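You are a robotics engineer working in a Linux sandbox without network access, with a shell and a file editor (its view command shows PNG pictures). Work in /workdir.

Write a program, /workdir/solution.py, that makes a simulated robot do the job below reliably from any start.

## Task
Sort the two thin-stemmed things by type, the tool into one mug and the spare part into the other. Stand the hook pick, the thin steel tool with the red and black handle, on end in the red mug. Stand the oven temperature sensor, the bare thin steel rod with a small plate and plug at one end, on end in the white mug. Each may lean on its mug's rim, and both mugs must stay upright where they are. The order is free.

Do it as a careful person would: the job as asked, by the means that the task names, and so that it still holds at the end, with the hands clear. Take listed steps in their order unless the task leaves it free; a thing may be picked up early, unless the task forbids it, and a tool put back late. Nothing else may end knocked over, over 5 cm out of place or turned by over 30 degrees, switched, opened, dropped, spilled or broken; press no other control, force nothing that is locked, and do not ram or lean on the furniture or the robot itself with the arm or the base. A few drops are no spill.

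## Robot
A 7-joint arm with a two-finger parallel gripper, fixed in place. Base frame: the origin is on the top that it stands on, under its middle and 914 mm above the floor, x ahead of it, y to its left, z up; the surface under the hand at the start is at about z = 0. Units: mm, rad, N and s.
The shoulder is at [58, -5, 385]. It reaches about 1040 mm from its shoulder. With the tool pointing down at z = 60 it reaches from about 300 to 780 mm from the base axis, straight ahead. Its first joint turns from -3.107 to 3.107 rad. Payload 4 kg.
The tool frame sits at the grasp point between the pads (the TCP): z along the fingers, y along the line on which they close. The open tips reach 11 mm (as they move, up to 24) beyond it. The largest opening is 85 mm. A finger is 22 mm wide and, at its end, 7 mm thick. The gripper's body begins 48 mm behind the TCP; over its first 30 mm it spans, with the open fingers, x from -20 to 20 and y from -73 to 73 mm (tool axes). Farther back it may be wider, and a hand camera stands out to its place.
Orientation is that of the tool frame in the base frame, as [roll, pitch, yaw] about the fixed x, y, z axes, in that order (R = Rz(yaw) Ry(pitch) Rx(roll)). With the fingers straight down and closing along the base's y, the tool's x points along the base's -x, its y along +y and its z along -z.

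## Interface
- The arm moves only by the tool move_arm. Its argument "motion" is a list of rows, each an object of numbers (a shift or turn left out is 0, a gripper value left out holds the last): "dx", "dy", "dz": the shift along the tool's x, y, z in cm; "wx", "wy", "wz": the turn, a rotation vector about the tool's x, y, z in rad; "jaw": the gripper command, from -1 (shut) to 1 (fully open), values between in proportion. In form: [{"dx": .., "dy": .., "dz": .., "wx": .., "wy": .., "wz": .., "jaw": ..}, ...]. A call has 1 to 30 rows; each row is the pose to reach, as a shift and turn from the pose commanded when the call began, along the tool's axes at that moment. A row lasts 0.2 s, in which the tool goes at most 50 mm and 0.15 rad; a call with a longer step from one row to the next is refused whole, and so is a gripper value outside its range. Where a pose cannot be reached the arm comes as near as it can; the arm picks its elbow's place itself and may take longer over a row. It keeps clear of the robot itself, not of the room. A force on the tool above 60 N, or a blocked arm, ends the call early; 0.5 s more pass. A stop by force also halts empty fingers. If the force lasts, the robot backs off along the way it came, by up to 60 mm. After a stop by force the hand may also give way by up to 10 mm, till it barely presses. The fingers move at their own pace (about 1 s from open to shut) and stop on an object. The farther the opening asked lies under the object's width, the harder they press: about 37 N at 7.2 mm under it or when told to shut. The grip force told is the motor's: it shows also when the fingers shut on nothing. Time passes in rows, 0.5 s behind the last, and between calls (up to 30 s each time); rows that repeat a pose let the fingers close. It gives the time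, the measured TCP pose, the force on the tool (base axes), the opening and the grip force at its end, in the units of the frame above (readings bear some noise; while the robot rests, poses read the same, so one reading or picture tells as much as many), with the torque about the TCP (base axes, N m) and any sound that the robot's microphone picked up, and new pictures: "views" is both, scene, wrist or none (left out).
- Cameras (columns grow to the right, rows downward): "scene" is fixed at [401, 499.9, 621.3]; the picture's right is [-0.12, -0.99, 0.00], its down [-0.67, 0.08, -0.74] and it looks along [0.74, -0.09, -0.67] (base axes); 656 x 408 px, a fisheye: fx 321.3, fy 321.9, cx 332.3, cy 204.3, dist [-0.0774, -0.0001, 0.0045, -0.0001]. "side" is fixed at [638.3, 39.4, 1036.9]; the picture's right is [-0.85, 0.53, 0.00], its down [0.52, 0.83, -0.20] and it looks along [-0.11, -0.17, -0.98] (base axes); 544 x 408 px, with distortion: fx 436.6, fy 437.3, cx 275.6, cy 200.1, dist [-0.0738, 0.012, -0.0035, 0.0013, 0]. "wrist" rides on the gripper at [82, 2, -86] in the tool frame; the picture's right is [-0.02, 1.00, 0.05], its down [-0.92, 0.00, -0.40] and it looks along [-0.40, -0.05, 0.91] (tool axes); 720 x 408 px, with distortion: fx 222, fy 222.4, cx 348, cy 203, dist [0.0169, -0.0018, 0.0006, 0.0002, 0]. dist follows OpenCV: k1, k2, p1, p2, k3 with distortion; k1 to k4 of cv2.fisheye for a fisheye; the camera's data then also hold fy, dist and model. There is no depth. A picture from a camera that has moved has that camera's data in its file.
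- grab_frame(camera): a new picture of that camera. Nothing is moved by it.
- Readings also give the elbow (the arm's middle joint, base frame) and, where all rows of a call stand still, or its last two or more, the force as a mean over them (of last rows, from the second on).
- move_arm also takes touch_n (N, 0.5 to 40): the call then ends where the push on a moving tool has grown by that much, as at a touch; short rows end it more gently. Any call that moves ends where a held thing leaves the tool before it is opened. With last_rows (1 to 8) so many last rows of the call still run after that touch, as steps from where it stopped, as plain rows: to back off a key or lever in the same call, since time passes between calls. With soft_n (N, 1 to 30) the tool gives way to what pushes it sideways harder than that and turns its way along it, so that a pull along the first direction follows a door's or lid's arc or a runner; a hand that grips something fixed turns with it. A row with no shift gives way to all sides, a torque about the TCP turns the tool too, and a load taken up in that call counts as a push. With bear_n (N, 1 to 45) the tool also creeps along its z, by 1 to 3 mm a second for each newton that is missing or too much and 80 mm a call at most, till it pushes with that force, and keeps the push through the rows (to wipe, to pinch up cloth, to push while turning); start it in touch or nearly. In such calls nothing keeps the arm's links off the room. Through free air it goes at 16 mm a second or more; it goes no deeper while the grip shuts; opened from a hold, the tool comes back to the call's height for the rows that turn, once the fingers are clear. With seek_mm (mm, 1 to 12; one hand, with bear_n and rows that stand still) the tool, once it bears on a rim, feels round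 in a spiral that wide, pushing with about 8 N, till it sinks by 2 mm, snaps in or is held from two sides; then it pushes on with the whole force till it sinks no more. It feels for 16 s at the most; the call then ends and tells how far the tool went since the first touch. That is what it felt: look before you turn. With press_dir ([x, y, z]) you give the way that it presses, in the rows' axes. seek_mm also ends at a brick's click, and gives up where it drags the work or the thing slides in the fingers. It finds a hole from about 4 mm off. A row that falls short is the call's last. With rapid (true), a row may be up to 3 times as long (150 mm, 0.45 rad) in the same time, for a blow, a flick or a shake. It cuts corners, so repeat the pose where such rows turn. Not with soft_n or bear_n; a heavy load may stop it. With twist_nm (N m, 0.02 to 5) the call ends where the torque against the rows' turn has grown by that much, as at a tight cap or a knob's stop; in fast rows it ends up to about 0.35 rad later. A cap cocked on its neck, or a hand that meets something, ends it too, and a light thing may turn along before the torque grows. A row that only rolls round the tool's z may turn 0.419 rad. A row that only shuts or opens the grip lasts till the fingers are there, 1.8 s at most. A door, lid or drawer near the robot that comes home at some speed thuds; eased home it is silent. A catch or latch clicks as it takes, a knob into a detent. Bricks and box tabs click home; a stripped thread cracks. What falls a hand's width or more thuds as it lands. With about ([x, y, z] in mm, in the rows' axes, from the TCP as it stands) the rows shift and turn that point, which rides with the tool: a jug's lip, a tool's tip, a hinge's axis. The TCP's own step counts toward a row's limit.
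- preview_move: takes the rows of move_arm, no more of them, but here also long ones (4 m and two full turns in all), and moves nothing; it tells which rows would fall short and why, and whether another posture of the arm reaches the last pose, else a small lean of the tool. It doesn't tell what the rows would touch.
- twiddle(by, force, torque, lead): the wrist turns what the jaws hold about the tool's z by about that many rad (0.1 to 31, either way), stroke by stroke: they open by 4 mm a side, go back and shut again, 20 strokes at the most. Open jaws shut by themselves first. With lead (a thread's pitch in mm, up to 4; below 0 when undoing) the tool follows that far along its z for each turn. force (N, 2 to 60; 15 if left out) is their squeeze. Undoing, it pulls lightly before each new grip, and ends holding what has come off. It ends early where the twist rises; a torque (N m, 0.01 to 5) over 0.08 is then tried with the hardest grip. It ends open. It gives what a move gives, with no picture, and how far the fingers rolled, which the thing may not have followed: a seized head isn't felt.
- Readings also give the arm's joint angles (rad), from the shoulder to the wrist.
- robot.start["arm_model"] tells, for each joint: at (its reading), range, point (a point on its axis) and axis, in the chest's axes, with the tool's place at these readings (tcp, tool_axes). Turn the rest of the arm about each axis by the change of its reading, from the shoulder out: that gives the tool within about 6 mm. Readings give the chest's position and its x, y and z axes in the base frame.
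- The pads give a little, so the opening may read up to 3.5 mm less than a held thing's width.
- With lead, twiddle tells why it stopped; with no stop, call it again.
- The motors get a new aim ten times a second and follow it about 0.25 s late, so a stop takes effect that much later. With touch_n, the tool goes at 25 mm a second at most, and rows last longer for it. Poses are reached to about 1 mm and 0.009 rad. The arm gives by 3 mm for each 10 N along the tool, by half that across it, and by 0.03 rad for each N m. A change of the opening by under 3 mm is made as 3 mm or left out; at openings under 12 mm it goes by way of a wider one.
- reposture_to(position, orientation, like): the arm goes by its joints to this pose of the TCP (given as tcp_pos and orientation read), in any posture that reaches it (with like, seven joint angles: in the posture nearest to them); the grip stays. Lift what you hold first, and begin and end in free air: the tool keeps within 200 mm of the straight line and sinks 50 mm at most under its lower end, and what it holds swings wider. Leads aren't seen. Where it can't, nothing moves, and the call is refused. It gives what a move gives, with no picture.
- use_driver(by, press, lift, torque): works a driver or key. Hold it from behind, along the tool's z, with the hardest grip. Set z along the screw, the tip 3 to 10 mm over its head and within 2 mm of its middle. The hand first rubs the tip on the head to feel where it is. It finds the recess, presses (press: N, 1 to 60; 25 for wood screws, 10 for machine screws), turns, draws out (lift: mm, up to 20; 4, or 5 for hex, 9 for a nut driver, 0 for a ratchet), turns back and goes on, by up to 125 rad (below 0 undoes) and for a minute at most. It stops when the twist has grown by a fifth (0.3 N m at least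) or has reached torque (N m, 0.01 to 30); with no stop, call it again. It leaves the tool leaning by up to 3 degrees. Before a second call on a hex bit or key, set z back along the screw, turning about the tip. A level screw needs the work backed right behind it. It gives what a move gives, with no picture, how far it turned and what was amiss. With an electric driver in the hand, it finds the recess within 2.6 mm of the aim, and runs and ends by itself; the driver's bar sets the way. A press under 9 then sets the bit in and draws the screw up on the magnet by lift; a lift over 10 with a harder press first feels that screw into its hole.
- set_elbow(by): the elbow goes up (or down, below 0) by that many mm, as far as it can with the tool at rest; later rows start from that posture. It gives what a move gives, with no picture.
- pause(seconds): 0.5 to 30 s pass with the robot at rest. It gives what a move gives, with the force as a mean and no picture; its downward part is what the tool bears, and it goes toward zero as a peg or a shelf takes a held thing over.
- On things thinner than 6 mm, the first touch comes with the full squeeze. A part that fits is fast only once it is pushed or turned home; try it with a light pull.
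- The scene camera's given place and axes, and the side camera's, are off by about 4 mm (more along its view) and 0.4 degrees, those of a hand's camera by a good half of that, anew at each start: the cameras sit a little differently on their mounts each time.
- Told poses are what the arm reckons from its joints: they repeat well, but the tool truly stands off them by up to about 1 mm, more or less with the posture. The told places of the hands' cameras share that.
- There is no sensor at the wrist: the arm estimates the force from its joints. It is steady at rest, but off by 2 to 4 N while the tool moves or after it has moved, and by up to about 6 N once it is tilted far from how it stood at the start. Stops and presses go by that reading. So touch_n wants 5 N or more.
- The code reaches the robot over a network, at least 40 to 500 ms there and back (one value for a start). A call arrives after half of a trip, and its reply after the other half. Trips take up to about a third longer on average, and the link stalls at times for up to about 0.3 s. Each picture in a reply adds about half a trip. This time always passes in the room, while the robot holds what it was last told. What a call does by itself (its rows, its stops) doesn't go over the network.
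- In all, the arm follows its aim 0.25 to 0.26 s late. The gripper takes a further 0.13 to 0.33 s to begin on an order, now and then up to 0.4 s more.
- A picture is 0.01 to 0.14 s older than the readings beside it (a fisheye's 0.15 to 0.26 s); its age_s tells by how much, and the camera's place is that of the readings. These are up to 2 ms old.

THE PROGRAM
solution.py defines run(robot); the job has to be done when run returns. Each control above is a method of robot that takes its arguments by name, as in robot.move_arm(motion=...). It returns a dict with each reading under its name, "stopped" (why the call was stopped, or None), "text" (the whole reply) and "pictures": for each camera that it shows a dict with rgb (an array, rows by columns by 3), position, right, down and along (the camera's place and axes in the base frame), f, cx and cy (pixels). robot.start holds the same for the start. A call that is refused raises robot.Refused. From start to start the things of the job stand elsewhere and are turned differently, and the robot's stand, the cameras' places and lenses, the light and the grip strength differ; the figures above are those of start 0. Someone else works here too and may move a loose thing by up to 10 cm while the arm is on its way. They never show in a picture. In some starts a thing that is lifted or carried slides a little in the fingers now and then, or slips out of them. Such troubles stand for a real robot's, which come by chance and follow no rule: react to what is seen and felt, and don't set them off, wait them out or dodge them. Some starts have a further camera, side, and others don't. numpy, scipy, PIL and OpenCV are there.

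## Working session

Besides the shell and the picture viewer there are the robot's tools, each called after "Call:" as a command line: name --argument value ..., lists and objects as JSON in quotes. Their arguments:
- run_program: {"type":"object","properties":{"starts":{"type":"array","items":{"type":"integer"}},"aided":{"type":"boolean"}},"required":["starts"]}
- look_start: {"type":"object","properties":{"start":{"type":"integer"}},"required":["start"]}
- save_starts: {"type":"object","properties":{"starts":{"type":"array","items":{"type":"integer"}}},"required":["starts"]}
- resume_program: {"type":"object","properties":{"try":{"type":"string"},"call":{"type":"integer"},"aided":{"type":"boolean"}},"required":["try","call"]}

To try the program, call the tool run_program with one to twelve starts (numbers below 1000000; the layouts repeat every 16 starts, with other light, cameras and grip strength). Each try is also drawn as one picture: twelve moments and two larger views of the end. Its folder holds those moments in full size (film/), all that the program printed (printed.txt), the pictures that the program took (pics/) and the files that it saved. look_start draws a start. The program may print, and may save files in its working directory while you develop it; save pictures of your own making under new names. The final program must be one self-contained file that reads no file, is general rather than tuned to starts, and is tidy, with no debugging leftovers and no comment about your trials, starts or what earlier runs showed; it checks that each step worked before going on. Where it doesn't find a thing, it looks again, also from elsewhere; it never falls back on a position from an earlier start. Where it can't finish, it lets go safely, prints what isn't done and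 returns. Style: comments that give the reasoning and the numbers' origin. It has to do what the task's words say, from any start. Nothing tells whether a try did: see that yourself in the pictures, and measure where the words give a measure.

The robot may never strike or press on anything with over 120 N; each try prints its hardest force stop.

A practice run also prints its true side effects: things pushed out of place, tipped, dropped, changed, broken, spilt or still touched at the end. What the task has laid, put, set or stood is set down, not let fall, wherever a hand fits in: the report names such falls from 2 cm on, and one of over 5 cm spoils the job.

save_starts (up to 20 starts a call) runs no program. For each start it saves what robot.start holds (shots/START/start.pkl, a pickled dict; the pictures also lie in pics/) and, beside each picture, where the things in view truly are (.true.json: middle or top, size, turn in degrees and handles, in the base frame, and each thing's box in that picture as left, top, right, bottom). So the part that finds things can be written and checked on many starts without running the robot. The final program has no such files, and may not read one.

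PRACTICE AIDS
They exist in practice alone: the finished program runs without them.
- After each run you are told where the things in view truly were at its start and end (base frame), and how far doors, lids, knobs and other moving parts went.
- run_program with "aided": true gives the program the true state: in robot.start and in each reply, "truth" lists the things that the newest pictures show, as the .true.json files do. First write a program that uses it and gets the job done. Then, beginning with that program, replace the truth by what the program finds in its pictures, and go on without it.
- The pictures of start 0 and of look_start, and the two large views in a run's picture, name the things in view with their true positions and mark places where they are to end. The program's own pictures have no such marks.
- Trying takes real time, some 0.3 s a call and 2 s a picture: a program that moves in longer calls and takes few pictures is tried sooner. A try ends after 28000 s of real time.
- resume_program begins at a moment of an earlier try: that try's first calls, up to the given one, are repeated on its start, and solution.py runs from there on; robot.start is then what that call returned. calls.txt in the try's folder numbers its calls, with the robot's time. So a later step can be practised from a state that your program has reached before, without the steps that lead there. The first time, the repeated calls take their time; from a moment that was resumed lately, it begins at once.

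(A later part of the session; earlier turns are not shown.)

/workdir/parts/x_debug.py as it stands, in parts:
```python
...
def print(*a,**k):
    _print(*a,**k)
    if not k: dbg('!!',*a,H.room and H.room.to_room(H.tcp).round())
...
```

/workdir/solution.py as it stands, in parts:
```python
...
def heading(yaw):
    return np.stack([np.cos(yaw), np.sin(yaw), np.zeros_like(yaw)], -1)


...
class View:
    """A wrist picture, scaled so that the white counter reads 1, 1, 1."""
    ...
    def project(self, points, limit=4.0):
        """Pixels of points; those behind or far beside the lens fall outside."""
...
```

View /workdir/v/a.png

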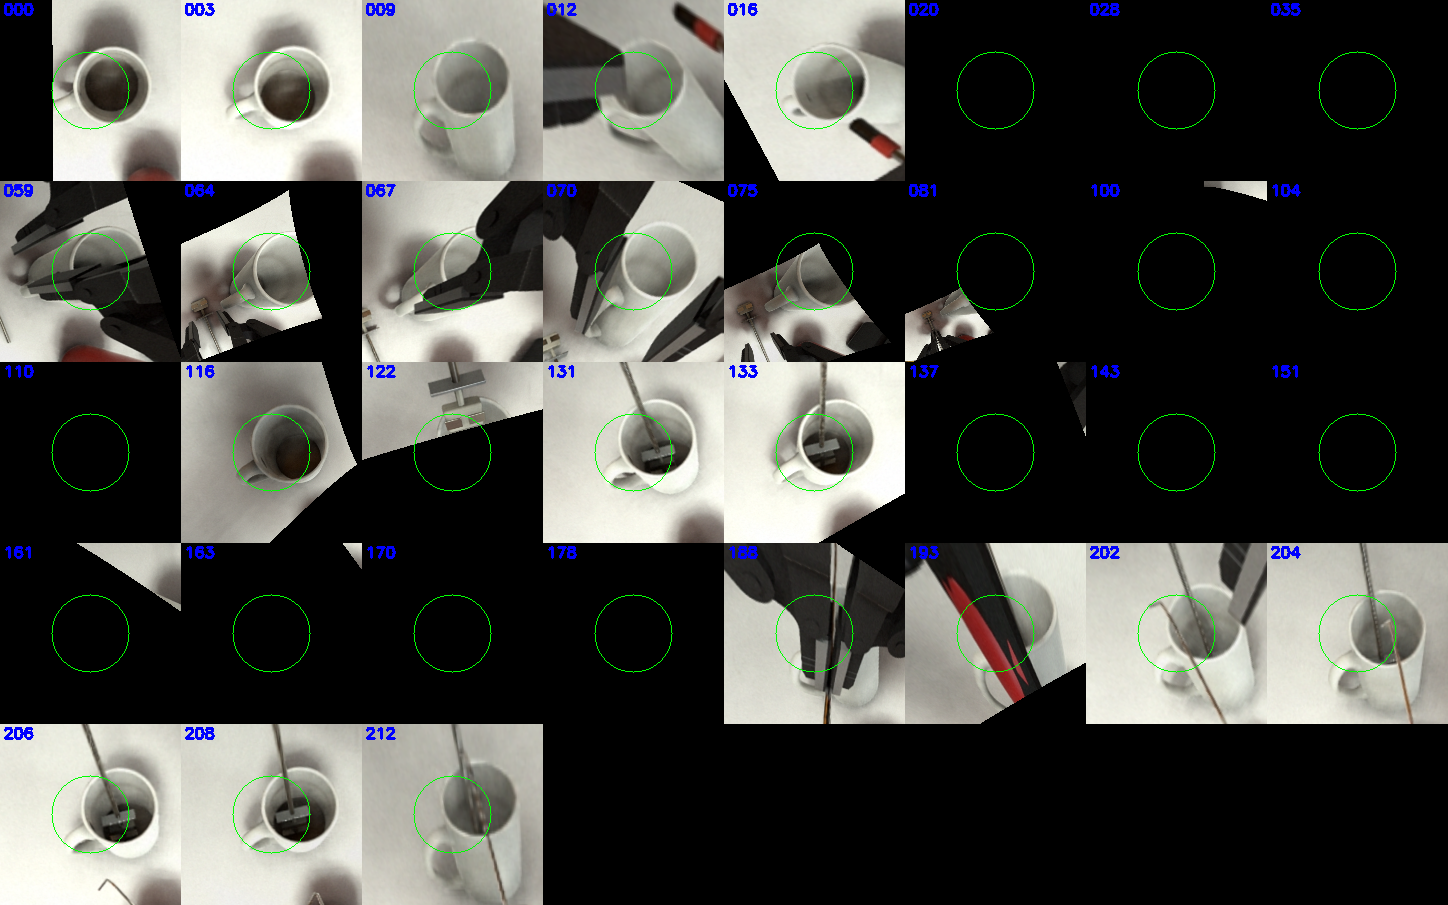

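View /workdir/runs/017_start70022/film.png

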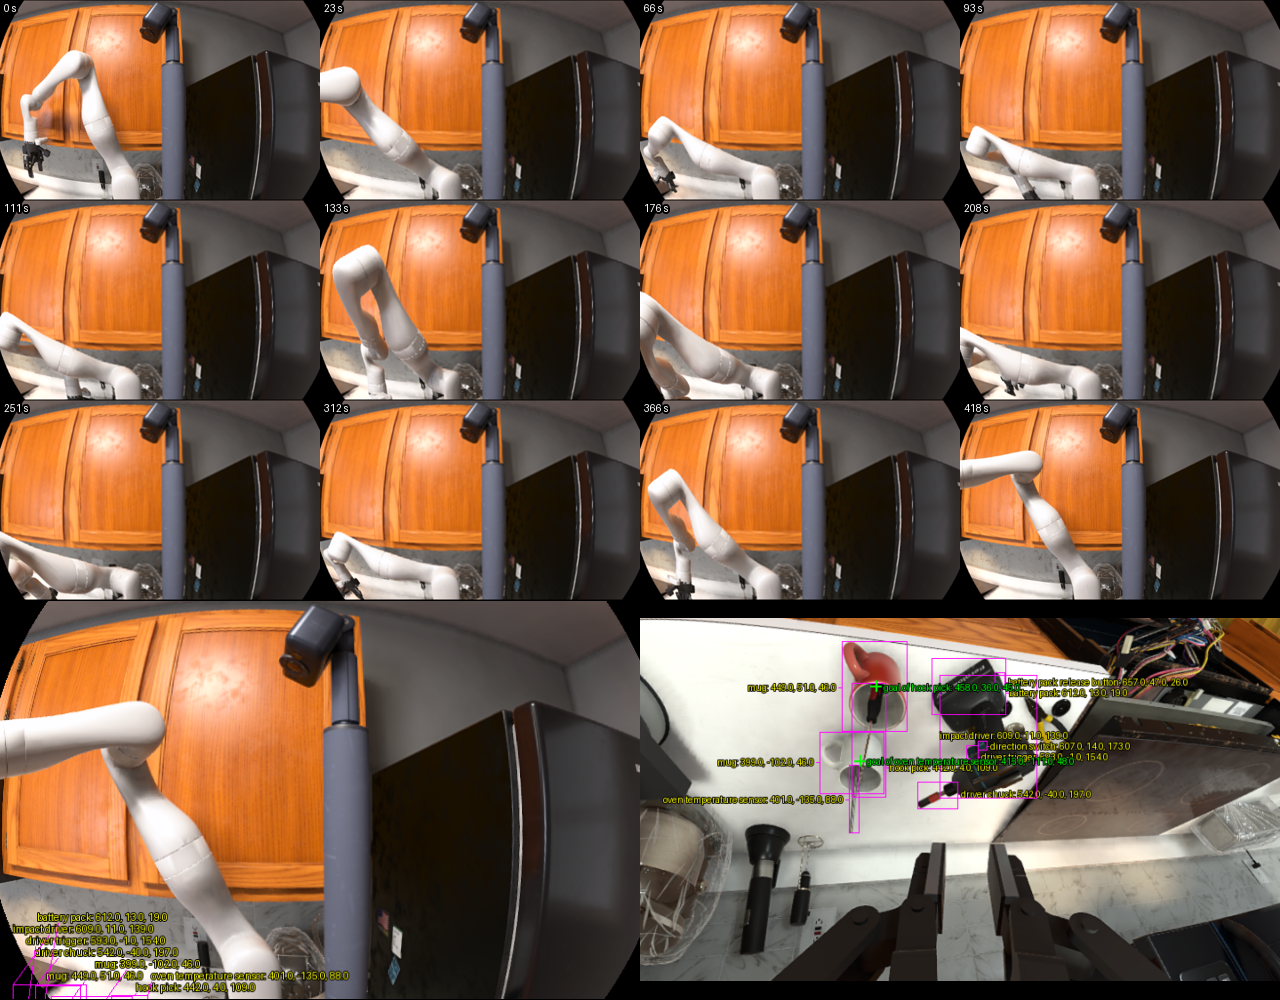

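```bash
cd /workdir && cat parts/x_debug.py; sed -n 150,178p runs/017_start70022/calls.txt; ls runs/017_start70022/film; python - <<'E'
import cv2,numpy as np
ims=[cv2.imread(f'runs/017_start70022/pics/{k}_wrist.png') for k in (133,188,193,202)]
cv2.imwrite('v/a.png',np.vstack([np.hstack(ims[:2]),np.hstack(ims[2:])]))
E
```

```text
import pickle,time,sys
LOG=[];DBG=open('debug.txt','w');T0=time.time();TR={}
np.set_printoptions(precision=1,suppress=True,linewidth=200)
def dbg(*a): print(*a,file=DBG,flush=True)
def _tag():
    f=sys._getframe(2);n=[]
    while f:
        if f.f_code.co_name in('survey','locate','take','lay_down','see_mug','stand','stands','find_room','draw_out'): n.append(f.f_code.co_name)
        f=f.f_back
    return '.'.join(n[::-1])
def _wrap(owner,name,after):
    f=owner[name] if isinstance(owner,dict) else getattr(owner,name)
    def g(*a,**k):
        t=time.process_time();r=f(*a,**k);after(r,time.process_time()-t,*a);return r
    if isinstance(owner,dict): owner[name]=g
    else: setattr(owner,name,g)
def _true(name): return [(t['centre'],t['yaw'],t['tilt']) for t in H.reading.get('truth',[]) if t['name']==name]
def _look(v,t,hand):
    r=dict(hand.reading);r['pictures']={'wrist':{k:x for k,x in r['pictures']['wrist'].items() if k!='rgb'}};room=hand.room
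    state=room and dict(yaw=room.yaw,origin=room.origin,end=room.end,filled=None if room.filled is None else (np.packbits(room.filled),room.filled.shape),mugs={c:(m.top.copy(),m.handle) for c,m in room.mugs.items()},things={t.name:(p.foot,p.axis) for t,p in room.things.items()})
    LOG.append((_tag(),J.to_do and J.to_do[0].name,r,hand.load and (hand.load[1].foot,hand.load[1].axis),state))
    dbg(f'[{len(LOG)-1}]',_tag(),r['time_s'],f'real {time.time()-T0:.0f}','eye',room.to_room(v.eye).round() if room else '','w',r['width'])
    for t in r.get('truth',[]):
        if 'size' not in t: continue
        old=TR.setdefault(t['name'],[]);d=[np.linalg.norm(np.subtract(o,t['centre'])) for o in old]
        if min(d,default=99)>30 and len(old)<(2 if t['name'] in('mug','range knob','knob bezel') else 1): old.append(t['centre'])
        elif min(d)>3:
            if t['name'] not in(PICK.name,SENSOR.name): dbg('  MOVED',t['name'],old[np.argmin(d)],t['centre'])
            old[np.argmin(d)]=t['centre']
def _init(r,t,job,robot):
    global J,H;J,H=job,job.hand
def _pose(th,p): return f'{p.at(th.length/2).round()} {(np.degrees(p.yaw)+180*(th is SENSOR)+180)%360-180:.0f}'
def _held(r,t,b,v,th,h):
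    p=r[1];dbg(f'  held {r[0]:.2f} d',p.foot-h.foot,(v.tcp+v.tool@p.at(th.length/2)).round(),_true(th.name))
def _go(r,t,hand,q,c):
    if t>4: dbg(f'  go took {t:.0f}s')
    f=sys._getframe(2);l=f.f_locals
    if f.f_code.co_name=='take': g=l['grips'][r];dbg(f'  GRIP {g.thing.name} {g.along} p{np.degrees(g.pitch):.0f} r{np.degrees(g.roll):.0f} b{g.bite:.1f}',len(c),round(c[r]))
    if f.f_code.co_name=='draw_out': dbg('  DRAW',np.degrees(l['presses'][r].roll),len(c),round(c[r]))
    if f.f_code.co_name=='stand': dbg('  STAND',np.degrees(l['ways'][r]-(hand.room.yaw,0)).round(),len(c),round(c[r]))
    if f.f_code.co_name=='lay_down': dbg('  LAY',hand.room.to_room(l['thing'].lying(*l['spots'][r],0).at([0,175]))[:,:2].round().tolist(),len(c),round(c[r]))
def _arr(r,t,hand,reading,*a):
    s=reading['stopped']
    if s and 'as much as was ask' not in s: dbg('  STOP',s[:150],reading['ft_force'])
    for l in reading['text'].split('\n'):
        if 'sound' in l or 'heard' in l: dbg('  SOUND',l[:100])
G=globals()
_wrap(Job,'__init__',_init);_wrap(Hand,'look',_look);_wrap(Hand,'go',_go);_wrap(Hand,'_arrived',_arr)
_wrap(Hand,'route',lambda r,t,*a:r is None and dbg('  no route',a[2]))
_wrap(Hand,'lower',lambda r,t,h,*a:dbg(f'  depth {r:.1f}',h.reading['ft_force']))
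_wrap(G,'fit_lying',lambda r,t,v,th,room,near=None:dbg(f'  fit {th.name[:4]} {r[0]:.2f}',_pose(th,r[1]),_true(th.name) if near else ''))
_wrap(G,'fit_held',_held)
_wrap(G,'find_rims',lambda r,t,*a:dbg('  rims',np.round(r).tolist(),[(np.array(c[:2])-19*heading(np.radians(y))[:2]).round().tolist() for c,y,_ in _true('mug')]))
_wrap(G,'stem_votes',lambda r,t,v,th,top:dbg(f'  stem {r.max():.2f} {r.argmax()+8}',_true(th.name)))
_wrap(Room,'raise_by',lambda r,t,room,d:dbg(f'  height {room.height:.1f} end {room.end:.0f}',[t['foot_top_z'][0] for t in H.reading.get('truth',[]) if t['name']=='mug']))
_print=print
def print(*a,**k):
    _print(*a,**k)
    if not k: dbg('!!',*a,H.room and H.room.to_room(H.tcp).round())
_run=run
def run(robot):
    try: _run(robot)
    finally: pickle.dump(LOG,open('log.pkl','wb'))
150 360.9 s reposture_to
151 362.6 s reposture_to
152 364.2 s reposture_to
153 365.8 s reposture_to
154 367.6 s reposture_to
155 369.5 s reposture_to
156 370.2 s move_arm
157 373.9 s reposture_to
158 376.4 s reposture_to
159 377.4 s reposture_to
160 378.4 s reposture_to
161 379.2 s move_arm
162 380.5 s move_arm
163 384.7 s move_arm
164 388.4 s move_arm
165 389.8 s move_arm
166 391.6 s move_arm
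167 394.6 s reposture_to
168 397.5 s reposture_to
169 398.3 s move_arm
170 401.9 s reposture_to
171 402.6 s move_arm
172 404.7 s reposture_to
173 405.5 s move_arm
174 407.8 s reposture_to
175 408.5 s move_arm
176 413.2 s reposture_to
177 417.0 s reposture_to
178 417.8 s move_arm
00_0s.png
01_23s.png
02_66s.png
03_93s.png
04_111s.png
05_133s.png
06_176s.png
07_208s.png
08_251s.png
09_312s.png
10_366s.png
11_418s.png
```

View /workdir/v/a.png

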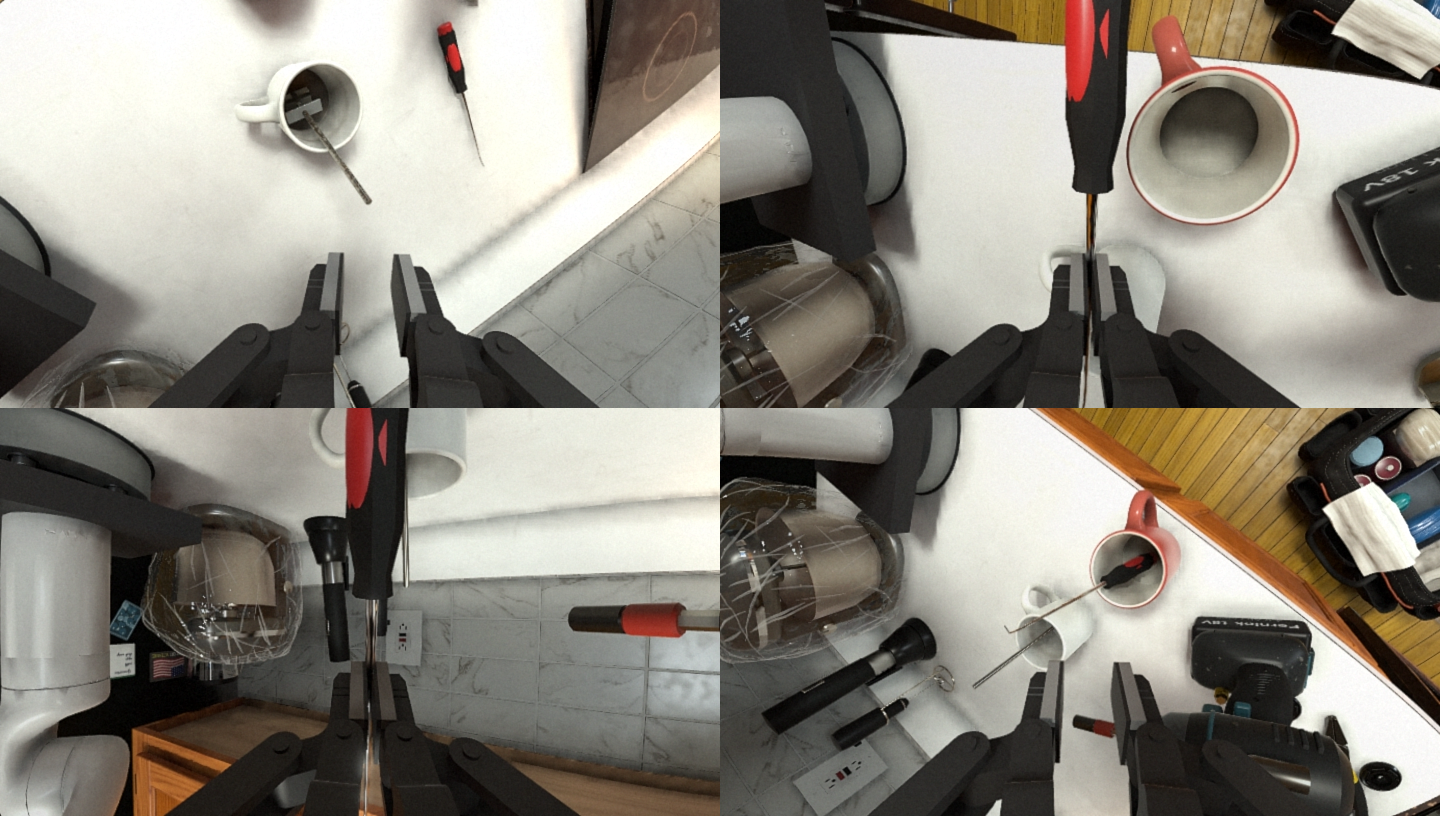

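```bash
cd /workdir && cat > t_mv2.py <<'E'
import sys,glob,json,os,cv2,numpy as np
import solution as S
run='017_start70022'
def view(p):
    pic=json.load(open(p[:-3]+'json'))
    v=S.View.__new__(S.View)
    v.eye=np.array(pic['position']);v.axes=np.array([pic['right'],pic['down'],pic['along']]);v.focal=np.array([pic['f'],pic.get('fy',pic['f'])]);v.middle=np.array([pic['cx'],pic['cy']]);v.dist=np.array(pic['dist'])
    return v
ims=[]
for k in sys.argv[1:]:
    p=f'runs/{run}/pics/{k}_wrist.png'; v=view(p); im=cv2.imread(p)
    for (x,y,a),col in (((390,-102,159),(0,255,0)),((399,-102,150),(255,0,255))):
        c=np.array([x,y,93.])-19*S.heading(np.radians(a))
        for z in (0,-93):
            px=v.project(c+z*S.UP+38*S.heading(np.radians(np.arange(0,360,10))))
            for q in px: cv2.circle(im,tuple(np.int32(q.round())),1,col,-1)
    cv2.putText(im,k,(3,18),0,.7,(255,0,0),2); ims.append(im); print(k,v.eye)
cv2.imwrite('v/a.png',np.vstack([np.hstack(ims[i:i+2]) for i in range(0,len(ims),2)]))
E
python t_mv2.py 133 137 161 163 178 188 193 202
```

```text
133 [361.7 -42.5 360.7]
137 [ 582.4 -120.9  256.7]
161 [588.1 -87.1 272.7]
163 [ 554.1 -135.2  246. ]
178 [ 563.4 -187.5  103.1]
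188 [456.2  56.1 257. ]
193 [490.4  98.1 201.4]
202 [507.2 131.  376.5]
```

View /workdir/v/a.png

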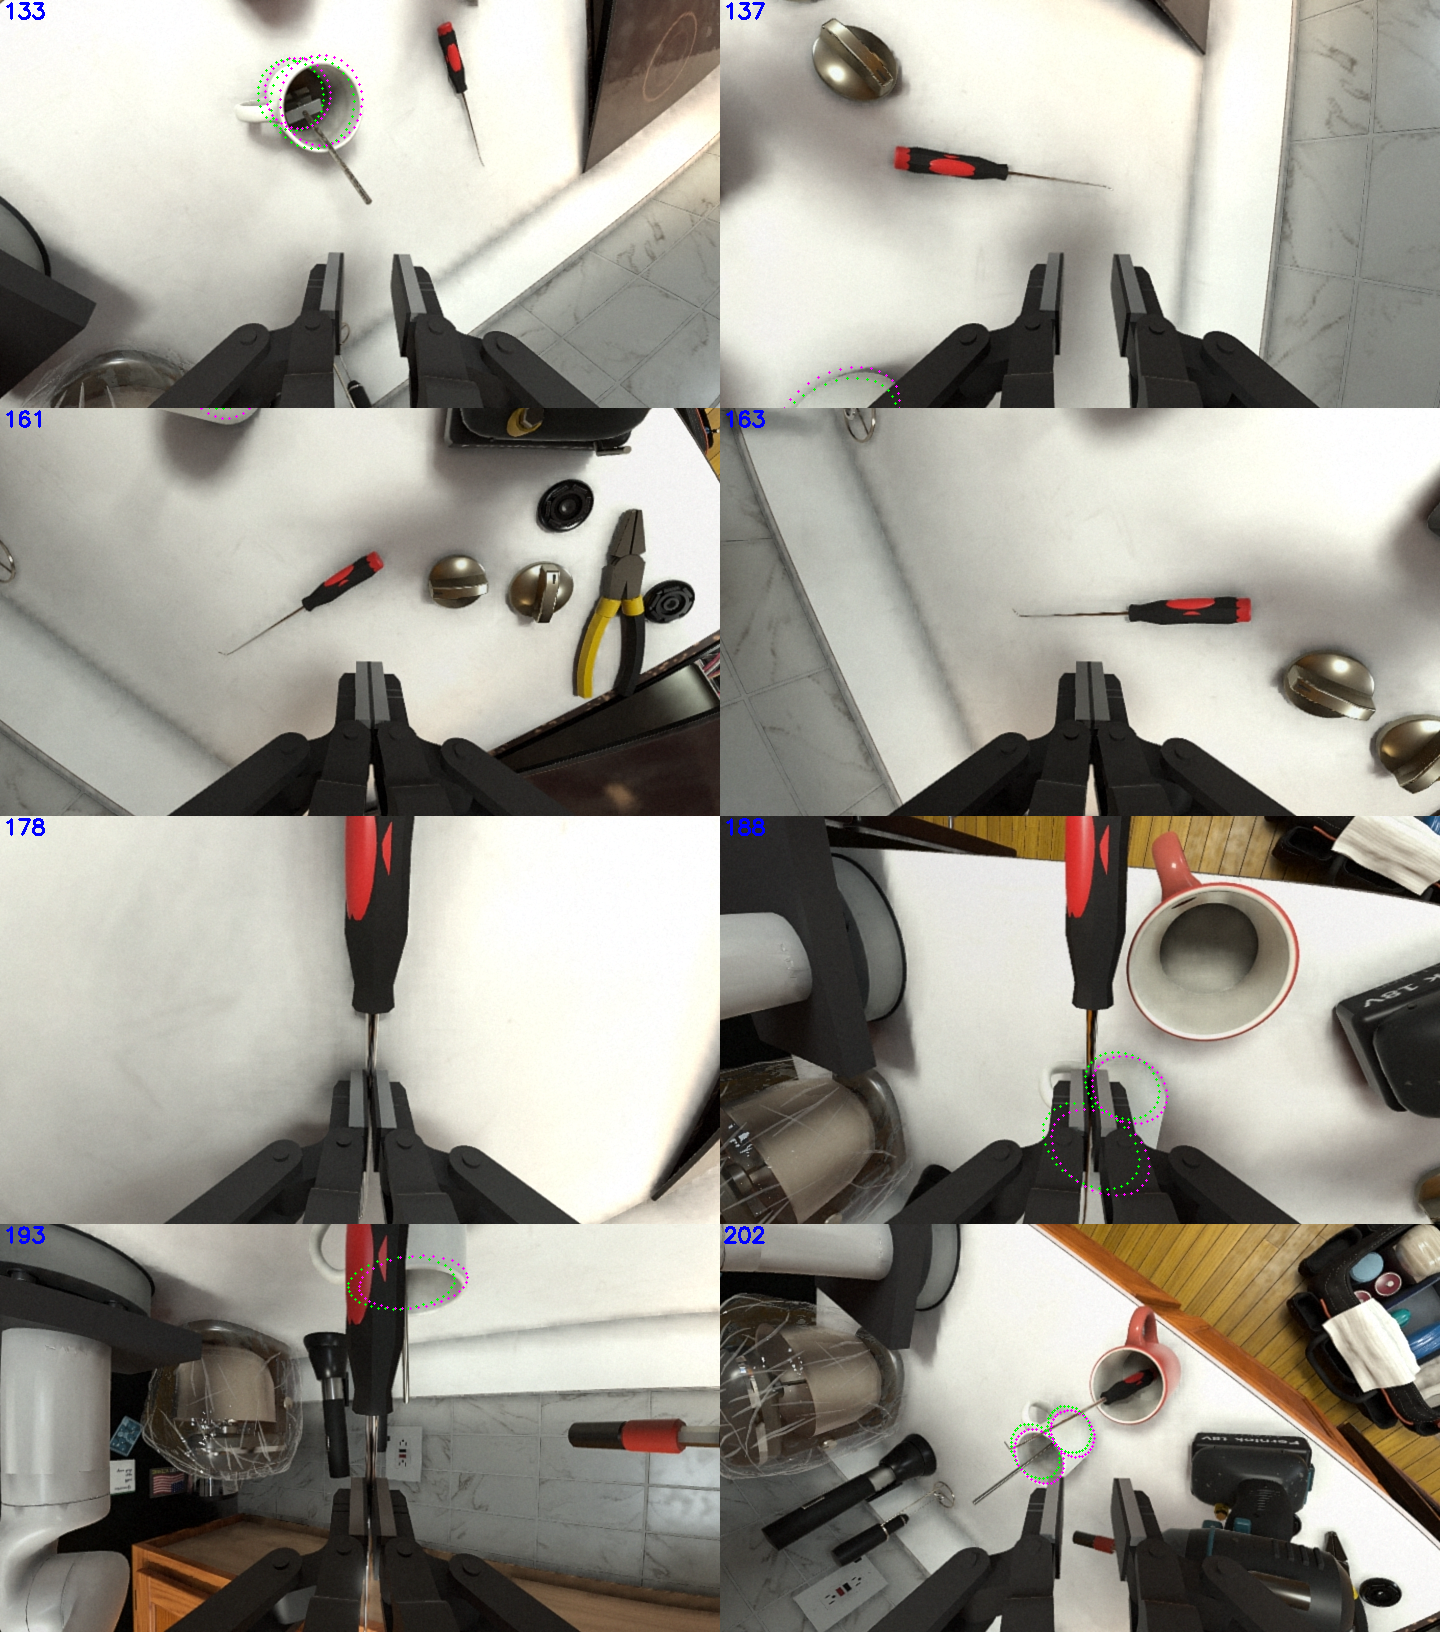

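```bash
cd /workdir && cp solution.py good_v1.py && sed -n 108,135p runs/017_start70022/calls.txt && cat > probe.py <<'E'
def run(robot):
    r=robot.start
    print({k:r[k] for k in ('time_s','tcp_pos','orientation','width','joint angles','stopped','ft_force')})
    print([l for l in r['text'].split('\n') if 'sound' in l or 'heard' in l])
    for cam in ('side','wrist'):
        r=robot.grab_frame(camera=cam)
        print(cam,[(t['name'],t['centre'],t.get('yaw'),t.get('tilt')) for t in r.get('truth',[]) if t['name'] in('mug','hook pick','oven temperature sensor')])
E
cp probe.py solution.py
```

```text
108 262.1 s move_arm
109 264.9 s reposture_to
110 267.0 s reposture_to
111 267.8 s move_arm
112 271.5 s move_arm
113 273.2 s reposture_to
114 275.0 s reposture_to
115 276.7 s reposture_to
116 278.5 s reposture_to
117 279.2 s move_arm
118 281.1 s move_arm
119 282.9 s move_arm
120 287.8 s move_arm
121 289.2 s move_arm
122 291.3 s move_arm
123 292.7 s move_arm
124 293.4 s move_arm
125 295.1 s move_arm
126 309.8 s reposture_to
127 311.9 s reposture_to
128 313.8 s reposture_to
129 314.6 s reposture_to
130 315.7 s reposture_to
131 320.1 s reposture_to
132 320.9 s move_arm
133 323.9 s reposture_to
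134 324.7 s move_arm
135 328.3 s move_arm
```

Call:
resume_program --try "017_start70022" --call 127 --aided true

```text
start 70022: the program ran to its end; ended at 312 s after 2 calls; force stops 0; side effects: none; picture: runs/018_start70022/film.png
truly, at the start (base frame, mm): hook pick middle [607.0, -252.0, 9.0], turned -93.0 degrees; mug middle [449.0, 51.0, 46.0], turned 118.0 degrees; oven temperature sensor middle [699.0, -297.0, 4.0], turned 67.0 degrees; mug middle [390.0, -102.0, 46.0], turned 159.0 degrees; driver chuck middle [542.0, -40.0, 197.0], turned to -0.0 degrees (shut 0.0, open 360.0); driver trigger middle [593.0, -1.0, 154.0], slid to -0.0 (shut 0.0, open 7.0); impact driver middle [609.0, 11.0, 139.0], turned -143.0 degrees; battery pack middle [612.0, 13.0, 19.0], turned -143.0 degrees; range knob middle [676.0, -118.0, 13.0], turned -132.0 degrees; knob bezel middle [693.0, -21.0, 3.0], turned -134.0 degrees; range knob middle [734.0, -77.0, 13.0], turned 134.0 degrees
truly, at the end (base frame, mm): hook pick middle [576.0, -251.0, 8.0], turned -107.0 degrees; mug middle [449.0, 51.0, 46.0], turned 118.0 degrees; oven temperature sensor middle [401.0, -135.0, 88.0], turned 76.0 degrees; mug middle [399.0, -102.0, 46.0], turned 150.0 degrees; range knob middle [676.0, -118.0, 13.0], turned -132.0 degrees; driver chuck middle [542.0, -40.0, 197.0], turned to -0.0 degrees (shut 0.0, open 360.0); driver trigger middle [593.0, -1.0, 154.0], slid to -0.0 (shut 0.0, open 7.0); range knob middle [734.0, -77.0, 13.0], turned 134.0 degrees; impact driver middle [609.0, 11.0, 139.0], turned -143.0 degrees; knob bezel middle [693.0, -21.0, 3.0], turned -134.0 degrees; battery pack middle [612.0, 13.0, 19.0], turned -143.0 degrees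; pliers middle [794.0, -56.0, 5.0], turned 140.0 degrees; pliers handle middle [817.0, -48.0, 5.0], turned to -0.0 degrees (shut 0.0, open 32.0); knob bezel middle [820.0, -15.0, 3.0], turned -149.0 degrees; frother stand middle [222.0, -467.0, 76.0], turned 179.0 degrees; milk frother middle [222.0, -467.0, 167.0], turned 179.0 degrees
truly, parts that move: driver chuck turns from 0 (shut) to 360 (open) degrees: -0 at the start, -0 to -0 on the way, -0 at the end; driver trigger slides from 0 (shut) to 7 (open) mm: -0 at the start, -0 to -0 on the way, -0 at the end; microwave start key slides from 0 (shut) to 2 (open) mm: -0 at the start, -0 to -0 on the way, -0 at the end; microwave nine key slides from 0 (shut) to 2 (open) mm: -0 at the start, -0 to -0 on the way, -0 at the end; pliers handle turns from 0 (shut) to 32 (open) degrees: -0 at the start, -0 to -0 on the way, -0 at the end; baking drawer slides from 0 (shut) to 400 (open) mm: 0 at the start, 0 to 0 on the way, 0 at the end; mixer whisk turns from 0 (shut) to 360 (open) degrees: -0 at the start, -0 to -0 on the way, -0 at the end
{'time_s': 311.9, 'tcp_pos': [580.5, -231.2, 103.8], 'orientation': [-2.85, 0.349, 1.089], 'width': 0.0, 'joint angles': [0.024, 1.335, 0.942, 0.871, -0.576, 1.522, 1.648], 'stopped': 'the held thing left the tool; the commanded pose is now the measured one', 'ft_force': [1.3, 0.7, 1.3]}
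[]
side [('hook pick', [576.0, -251.0, 8.0], -107.0, 67), ('mug', [449.0, 51.0, 46.0], 118.0, 0), ('oven temperature sensor', [401.0, -135.0, 88.0], 76.0, 65), ('mug', [399.0, -102.0, 46.0], 150.0, 0)]
wrist [('hook pick', [576.0, -251.0, 8.0], -107.0, 67), ('mug', [449.0, 51.0, 46.0], 118.0, 0), ('oven temperature sensor', [401.0, -135.0, 88.0], 76.0, 65), ('mug', [399.0, -102.0, 46.0], 150.0, 0)]
```

Call:
resume_program --try "017_start70022" --call 116 --aided true

```text
start 70022: the program ran to its end; ended at 279 s after 2 calls; force stops 0; side effects: none; picture: runs/019_start70022/film.png
truly, at the start (base frame, mm): hook pick middle [607.0, -252.0, 9.0], turned -93.0 degrees; mug middle [449.0, 51.0, 46.0], turned 118.0 degrees; oven temperature sensor middle [699.0, -297.0, 4.0], turned 67.0 degrees; mug middle [390.0, -102.0, 46.0], turned 159.0 degrees; driver chuck middle [542.0, -40.0, 197.0], turned to -0.0 degrees (shut 0.0, open 360.0); driver trigger middle [593.0, -1.0, 154.0], slid to -0.0 (shut 0.0, open 7.0); impact driver middle [609.0, 11.0, 139.0], turned -143.0 degrees; battery pack middle [612.0, 13.0, 19.0], turned -143.0 degrees; range knob middle [676.0, -118.0, 13.0], turned -132.0 degrees; knob bezel middle [693.0, -21.0, 3.0], turned -134.0 degrees; range knob middle [734.0, -77.0, 13.0], turned 134.0 degrees
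truly, at the end (base frame, mm): hook pick middle [607.0, -252.0, 9.0], turned -93.0 degrees; mug middle [449.0, 51.0, 46.0], turned 118.0 degrees; oven temperature sensor middle [401.0, -135.0, 88.0], turned 76.0 degrees; mug middle [399.0, -102.0, 46.0], turned 150.0 degrees; range knob middle [676.0, -118.0, 13.0], turned -132.0 degrees; range knob middle [734.0, -77.0, 13.0], turned 134.0 degrees; knob bezel middle [693.0, -21.0, 3.0], turned -134.0 degrees; driver chuck middle [542.0, -40.0, 197.0], turned to -0.0 degrees (shut 0.0, open 360.0); pliers middle [794.0, -56.0, 5.0], turned 140.0 degrees; driver trigger middle [593.0, -1.0, 154.0], slid to -0.0 (shut 0.0, open 7.0); battery pack middle [612.0, 13.0, 19.0], turned -143.0 degrees; impact driver middle [609.0, 11.0, 139.0], turned -143.0 degrees; pliers handle middle [817.0, -48.0, 5.0], turned to -0.0 degrees (shut 0.0, open 32.0); knob bezel middle [820.0, -15.0, 3.0], turned -149.0 degrees; frother stand middle [222.0, -467.0, 76.0], turned 179.0 degrees; frother whisk middle [222.0, -466.0, 17.0], turned to 0.0 degrees (shut 0.0, open 360.0)
truly, parts that move: driver chuck turns from 0 (shut) to 360 (open) degrees: -0 at the start, -0 to -0 on the way, -0 at the end; driver trigger slides from 0 (shut) to 7 (open) mm: -0 at the start, -0 to -0 on the way, -0 at the end; microwave start key slides from 0 (shut) to 2 (open) mm: -0 at the start, -0 to -0 on the way, -0 at the end; microwave nine key slides from 0 (shut) to 2 (open) mm: -0 at the start, -0 to -0 on the way, -0 at the end; pliers handle turns from 0 (shut) to 32 (open) degrees: -0 at the start, -0 to -0 on the way, -0 at the end; baking drawer slides from 0 (shut) to 400 (open) mm: 0 at the start, 0 to 0 on the way, 0 at the end; mixer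 whisk turns from 0 (shut) to 360 (open) degrees: -0 at the start, -0 to -0 on the way, -0 at the end; frother whisk turns from 0 (shut) to 360 (open) degrees: 0 at the start, 0 to 0 on the way, 0 at the end
{'time_s': 278.5, 'tcp_pos': [617.5, -271.1, 62.0], 'orientation': [-2.864, -0.005, 1.51], 'width': 39.9, 'joint angles': [-0.147, 1.475, 1.148, 0.654, -1.002, 1.618, 2.246], 'stopped': None, 'ft_force': [1.4, 0.7, 1.7]}
[]
side [('hook pick', [607.0, -252.0, 9.0], -93.0, 23), ('mug', [449.0, 51.0, 46.0], 118.0, 0), ('oven temperature sensor', [401.0, -135.0, 88.0], 76.0, 65), ('mug', [399.0, -102.0, 46.0], 150.0, 0)]
wrist [('hook pick', [607.0, -252.0, 9.0], -93.0, 23), ('mug', [449.0, 51.0, 46.0], 118.0, 0), ('oven temperature sensor', [401.0, -135.0, 88.0], 76.0, 65), ('mug', [399.0, -102.0, 46.0], 150.0, 0)]
```

Call:
resume_program --try "017_start70022" --call 108 --aided true

```text
start 70022: the program ran to its end; ended at 262 s after 2 calls; force stops 0; side effects: none; picture: runs/020_start70022/film.png
truly, at the start (base frame, mm): hook pick middle [607.0, -252.0, 9.0], turned -93.0 degrees; mug middle [449.0, 51.0, 46.0], turned 118.0 degrees; oven temperature sensor middle [699.0, -297.0, 4.0], turned 67.0 degrees; mug middle [390.0, -102.0, 46.0], turned 159.0 degrees; driver chuck middle [542.0, -40.0, 197.0], turned to -0.0 degrees (shut 0.0, open 360.0); driver trigger middle [593.0, -1.0, 154.0], slid to -0.0 (shut 0.0, open 7.0); impact driver middle [609.0, 11.0, 139.0], turned -143.0 degrees; battery pack middle [612.0, 13.0, 19.0], turned -143.0 degrees; range knob middle [676.0, -118.0, 13.0], turned -132.0 degrees; knob bezel middle [693.0, -21.0, 3.0], turned -134.0 degrees; range knob middle [734.0, -77.0, 13.0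], turned 134.0 degrees
truly, at the end (base frame, mm): hook pick middle [607.0, -252.0, 9.0], turned -93.0 degrees; mug middle [449.0, 51.0, 46.0], turned 118.0 degrees; oven temperature sensor middle [401.0, -135.0, 88.0], turned 76.0 degrees; mug middle [399.0, -102.0, 46.0], turned 150.0 degrees; driver chuck middle [542.0, -40.0, 197.0], turned to -0.0 degrees (shut 0.0, open 360.0); driver trigger middle [593.0, -1.0, 154.0], slid to -0.0 (shut 0.0, open 7.0); impact driver middle [609.0, 11.0, 139.0], turned -143.0 degrees; milk frother middle [222.0, -467.0, 167.0], turned 179.0 degrees; electric corkscrew middle [133.0, -433.0, 163.0], turned -154.0 degrees; battery pack middle [612.0, 13.0, 19.0], turned -143.0 degrees; frother stand middle [222.0, -467.0, 76.0], turned 179.0 degrees; range knob middle [676.0, -118.0, 13.0], turned -132.0 degrees
truly, parts that move: driver chuck turns from 0 (shut) to 360 (open) degrees: -0 at the start, -0 to -0 on the way, -0 at the end; driver trigger slides from 0 (shut) to 7 (open) mm: -0 at the start, -0 to -0 on the way, -0 at the end; microwave start key slides from 0 (shut) to 2 (open) mm: -0 at the start, -0 to -0 on the way, -0 at the end; microwave nine key slides from 0 (shut) to 2 (open) mm: -0 at the start, -0 to -0 on the way, -0 at the end; pliers handle turns from 0 (shut) to 32 (open) degrees: -0 at the start, -0 to -0 on the way, -0 at the end; baking drawer slides from 0 (shut) to 400 (open) mm: 0 at the start, 0 to 0 on the way, 0 at the end; mixer whisk turns from 0 (shut) to 360 (open) degrees: -0 at the start, -0 to -0 on the way, -0 at the end
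{'time_s': 262.1, 'tcp_pos': [351.3, -127.9, 286.0], 'orientation': [2.736, 0.0, 0.997], 'width': 22.0, 'joint angles': [0.93, 0.791, 2.098, 2.466, -1.107, 1.056, 2.765], 'stopped': None, 'ft_force': [2.4, -0.1, 2.1]}
[]
side [('hook pick', [607.0, -252.0, 9.0], -93.0, 23), ('mug', [449.0, 51.0, 46.0], 118.0, 0), ('oven temperature sensor', [401.0, -135.0, 88.0], 76.0, 65), ('mug', [399.0, -102.0, 46.0], 150.0, 0)]
wrist [('hook pick', [607.0, -252.0, 9.0], -93.0, 23), ('mug', [449.0, 51.0, 46.0], 118.0, 0), ('oven temperature sensor', [401.0, -135.0, 88.0], 76.0, 65), ('mug', [399.0, -102.0, 46.0], 150.0, 0)]
```

Call:
resume_program --try "017_start70022" --call 111 --aided true

```text
start 70022: the program ran to its end; ended at 268 s after 2 calls; force stops 0; side effects: none; picture: runs/021_start70022/film.png
truly, at the start (base frame, mm): hook pick middle [607.0, -252.0, 9.0], turned -93.0 degrees; mug middle [449.0, 51.0, 46.0], turned 118.0 degrees; oven temperature sensor middle [699.0, -297.0, 4.0], turned 67.0 degrees; mug middle [390.0, -102.0, 46.0], turned 159.0 degrees; driver chuck middle [542.0, -40.0, 197.0], turned to -0.0 degrees (shut 0.0, open 360.0); driver trigger middle [593.0, -1.0, 154.0], slid to -0.0 (shut 0.0, open 7.0); impact driver middle [609.0, 11.0, 139.0], turned -143.0 degrees; battery pack middle [612.0, 13.0, 19.0], turned -143.0 degrees; range knob middle [676.0, -118.0, 13.0], turned -132.0 degrees; knob bezel middle [693.0, -21.0, 3.0], turned -134.0 degrees; range knob middle [734.0, -77.0, 13.0], turned 134.0 degrees
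truly, at the end (base frame, mm): hook pick middle [607.0, -252.0, 9.0], turned -93.0 degrees; mug middle [449.0, 51.0, 46.0], turned 118.0 degrees; oven temperature sensor middle [401.0, -135.0, 88.0], turned 76.0 degrees; mug middle [399.0, -102.0, 46.0], turned 150.0 degrees; driver chuck middle [542.0, -40.0, 197.0], turned to -0.0 degrees (shut 0.0, open 360.0); driver trigger middle [593.0, -1.0, 154.0], slid to -0.0 (shut 0.0, open 7.0); impact driver middle [609.0, 11.0, 139.0], turned -143.0 degrees; range knob middle [676.0, -118.0, 13.0], turned -132.0 degrees; battery pack middle [612.0, 13.0, 19.0], turned -143.0 degrees; range knob middle [734.0, -77.0, 13.0], turned 134.0 degrees; knob bezel middle [693.0, -21.0, 3.0], turned -134.0 degrees; pliers middle [794.0, -56.0, 5.0], turned 140.0 degrees; pliers handle middle [817.0, -48.0, 5.0], turned to -0.0 degrees (shut 0.0, open 32.0); knob bezel middle [820.0, -15.0, 3.0], turned -149.0 degrees; frother stand middle [222.0, -467.0, 76.0], turned 179.0 degrees
truly, parts that move: driver chuck turns from 0 (shut) to 360 (open) degrees: -0 at the start, -0 to -0 on the way, -0 at the end; driver trigger slides from 0 (shut) to 7 (open) mm: -0 at the start, -0 to -0 on the way, -0 at the end; pliers handle turns from 0 (shut) to 32 (open) degrees: -0 at the start, -0 to -0 on the way, -0 at the end
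{'time_s': 267.8, 'tcp_pos': [544.7, -191.0, 175.1], 'orientation': [2.443, -0.309, 0.272], 'width': 22.0, 'joint angles': [0.756, 1.237, 1.361, 2.176, -1.929, 0.569, 1.868], 'stopped': None, 'ft_force': [-0.7, 2.7, 4.2]}
[]
side [('hook pick', [607.0, -252.0, 9.0], -93.0, 23), ('mug', [449.0, 51.0, 46.0], 118.0, 0), ('oven temperature sensor', [401.0, -135.0, 88.0], 76.0, 65), ('mug', [399.0, -102.0, 46.0], 150.0, 0)]
wrist [('hook pick', [607.0, -252.0, 9.0], -93.0, 23), ('mug', [449.0, 51.0, 46.0], 118.0, 0), ('oven temperature sensor', [401.0, -135.0, 88.0], 76.0, 65), ('mug', [399.0, -102.0, 46.0], 150.0, 0)]
```

Call:
resume_program --try "017_start70022" --call 99 --aided true

```text
start 70022: the program ran to its end; ended at 244 s after 2 calls; force stops 0; side effects: sensor is still touched; picture: runs/022_start70022/film.png
truly, at the start (base frame, mm): hook pick middle [607.0, -252.0, 9.0], turned -93.0 degrees; mug middle [449.0, 51.0, 46.0], turned 118.0 degrees; oven temperature sensor middle [699.0, -297.0, 4.0], turned 67.0 degrees; mug middle [390.0, -102.0, 46.0], turned 159.0 degrees; driver chuck middle [542.0, -40.0, 197.0], turned to -0.0 degrees (shut 0.0, open 360.0); driver trigger middle [593.0, -1.0, 154.0], slid to -0.0 (shut 0.0, open 7.0); impact driver middle [609.0, 11.0, 139.0], turned -143.0 degrees; battery pack middle [612.0, 13.0, 19.0], turned -143.0 degrees; range knob middle [676.0, -118.0, 13.0], turned -132.0 degrees; knob bezel middle [693.0, -21.0, 3.0], turned -134.0 degrees; range knob middle [734.0, -77.0, 13.0], turned 134.0 degrees
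truly, at the end (base frame, mm): hook pick middle [607.0, -252.0, 9.0], turned -93.0 degrees; mug middle [449.0, 51.0, 46.0], turned 118.0 degrees; oven temperature sensor middle [398.0, -144.0, 189.0], turned 76.0 degrees; mug middle [399.0, -102.0, 46.0], turned 150.0 degrees; driver chuck middle [542.0, -40.0, 197.0], turned to -0.0 degrees (shut 0.0, open 360.0); driver trigger middle [593.0, -1.0, 154.0], slid to -0.0 (shut 0.0, open 7.0); impact driver middle [609.0, 11.0, 139.0], turned -143.0 degrees; battery pack middle [612.0, 13.0, 19.0], turned -143.0 degrees; range knob middle [676.0, -118.0, 13.0], turned -132.0 degrees; milk frother middle [222.0, -467.0, 167.0], turned 179.0 degrees; corkscrew button middle [126.0, -418.0, 220.0], slid to -0.0 (shut 0.0, open 2.0); knob bezel middle [693.0, -21.0, 3.0], turned -134.0 degrees; electric corkscrew middle [133.0, -433.0, 163.0], turned -154.0 degrees; frother stand middle [222.0, -467.0, 76.0], turned 179.0 degrees; range knob middle [734.0, -77.0, 13.0], turned 134.0 degrees; frother whisk middle [222.0, -466.0, 17.0], turned to 0.0 degrees (shut 0.0, open 360.0)
truly, parts that move: driver chuck turns from 0 (shut) to 360 (open) degrees: -0 at the start, -0 to -0 on the way, -0 at the end; driver trigger slides from 0 (shut) to 7 (open) mm: -0 at the start, -0 to -0 on the way, -0 at the end; microwave start key slides from 0 (shut) to 2 (open) mm: -0 at the start, -0 to -0 on the way, -0 at the end; microwave nine key slides from 0 (shut) to 2 (open) mm: -0 at the start, -0 to -0 on the way, -0 at the end; pliers handle turns from 0 (shut) to 32 (open) degrees: -0 at the start, -0 to -0 on the way, -0 at the end; baking drawer slides from 0 (shut) to 400 (open) mm: 0 at the start, 0 to 0 on the way,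 0 at the end; mixer whisk turns from 0 (shut) to 360 (open) degrees: -0 at the start, -0 to -0 on the way, -0 at the end; corkscrew button slides from 0 (shut) to 2 (open) mm: -0 at the start, -0 to -0 on the way, -0 at the end
{'time_s': 243.6, 'tcp_pos': [398.5, -143.2, 247.0], 'orientation': [3.138, 0.663, 1.306], 'width': 5.6, 'joint angles': [0.942, 1.044, 1.477, 2.04, -0.499, 0.885, 1.998], 'stopped': None, 'ft_force': [1.6, -0.8, 1.7]}
[]
side [('hook pick', [607.0, -252.0, 9.0], -93.0, 23), ('mug', [449.0, 51.0, 46.0], 118.0, 0), ('oven temperature sensor', [398.0, -144.0, 189.0], 76.0, 69), ('mug', [399.0, -102.0, 46.0], 150.0, 0)]
wrist [('hook pick', [607.0, -252.0, 9.0], -93.0, 23), ('mug', [449.0, 51.0, 46.0], 118.0, 0), ('oven temperature sensor', [398.0, -144.0, 189.0], 76.0, 69), ('mug', [399.0, -102.0, 46.0], 150.0, 0)]
```

Call:
resume_program --try "017_start70022" --call 101 --aided true

```text
start 70022: the program ran to its end; ended at 252 s after 2 calls; force stops 0; side effects: sensor is still touched; picture: runs/023_start70022/film.png
truly, at the start (base frame, mm): hook pick middle [607.0, -252.0, 9.0], turned -93.0 degrees; mug middle [449.0, 51.0, 46.0], turned 118.0 degrees; oven temperature sensor middle [699.0, -297.0, 4.0], turned 67.0 degrees; mug middle [390.0, -102.0, 46.0], turned 159.0 degrees; driver chuck middle [542.0, -40.0, 197.0], turned to -0.0 degrees (shut 0.0, open 360.0); driver trigger middle [593.0, -1.0, 154.0], slid to -0.0 (shut 0.0, open 7.0); impact driver middle [609.0, 11.0, 139.0], turned -143.0 degrees; battery pack middle [612.0, 13.0, 19.0], turned -143.0 degrees; range knob middle [676.0, -118.0, 13.0], turned -132.0 degrees; knob bezel middle [693.0, -21.0, 3.0], turned -134.0 degrees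; range knob middle [734.0, -77.0, 13.0], turned 134.0 degrees
truly, at the end (base frame, mm): hook pick middle [607.0, -252.0, 9.0], turned -93.0 degrees; mug middle [449.0, 51.0, 46.0], turned 118.0 degrees; oven temperature sensor middle [401.0, -132.0, 89.0], turned 75.0 degrees; mug middle [399.0, -102.0, 46.0], turned 150.0 degrees; driver chuck middle [542.0, -40.0, 197.0], turned to -0.0 degrees (shut 0.0, open 360.0); driver trigger middle [593.0, -1.0, 154.0], slid to -0.0 (shut 0.0, open 7.0); impact driver middle [609.0, 11.0, 139.0], turned -143.0 degrees; battery pack middle [612.0, 13.0, 19.0], turned -143.0 degrees; range knob middle [676.0, -118.0, 13.0], turned -132.0 degrees; knob bezel middle [693.0, -21.0, 3.0], turned -134.0 degrees; range knob middle [734.0, -77.0, 13.0], turned 134.0 degrees; milk frother middle [222.0, -467.0, 167.0], turned 179.0 degrees; frother stand middle [222.0, -467.0, 76.0], turned 179.0 degrees; frother whisk middle [222.0, -466.0, 17.0], turned to 0.0 degrees (shut 0.0, open 360.0); electric corkscrew middle [133.0, -433.0, 163.0], turned -154.0 degrees; corkscrew cradle middle [125.0, -417.0, 69.0], turned -154.0 degrees
truly, parts that move: driver chuck turns from 0 (shut) to 360 (open) degrees: -0 at the start, -0 to -0 on the way, -0 at the end; driver trigger slides from 0 (shut) to 7 (open) mm: -0 at the start, -0 to -0 on the way, -0 at the end; corkscrew button slides from 0 (shut) to 2 (open) mm: -0 at the start, -0 to -0 on the way, -0 at the end; frother whisk turns from 0 (shut) to 360 (open) degrees: 0 at the start, 0 to 0 on the way, 0 at the end
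{'time_s': 251.3, 'tcp_pos': [401.2, -132.3, 147.2], 'orientation': [3.138, 0.663, 1.306], 'width': 5.6, 'joint angles': [0.885, 1.194, 1.248, 2.073, -0.684, 0.724, 1.955], 'stopped': "stopped in row 15: the force on the tool changed by as much as was asked; the commanded pose now lies on the row's line, as far along as the tool got", 'ft_force': [1.3, 0.7, 0.9]}
[]
side [('hook pick', [607.0, -252.0, 9.0], -93.0, 23), ('mug', [449.0, 51.0, 46.0], 118.0, 0), ('oven temperature sensor', [401.0, -132.0, 89.0], 75.0, 68), ('mug', [399.0, -102.0, 46.0], 150.0, 0)]
wrist [('hook pick', [607.0, -252.0, 9.0], -93.0, 23), ('mug', [449.0, 51.0, 46.0], 118.0, 0), ('oven temperature sensor', [401.0, -132.0, 89.0], 75.0, 68), ('mug', [399.0, -102.0, 46.0], 150.0, 0)]
```

```bash
cd /workdir && python t_mv2.py 003 059 064 067 070 075 081 116
```

```text
Traceback (most recent call last):
  File "/workdir/t_mv2.py", line 11, in <module>
    p=f'runs/{run}/pics/{k}_wrist.png'; v=view(p); im=cv2.imread(p)
                                          ~~~~^^^
  File "/workdir/t_mv2.py", line 6, in view
    v=S.View.__new__(S.View)
      ^^^^^^
AttributeError: module 'solution' has no attribute 'View'
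```

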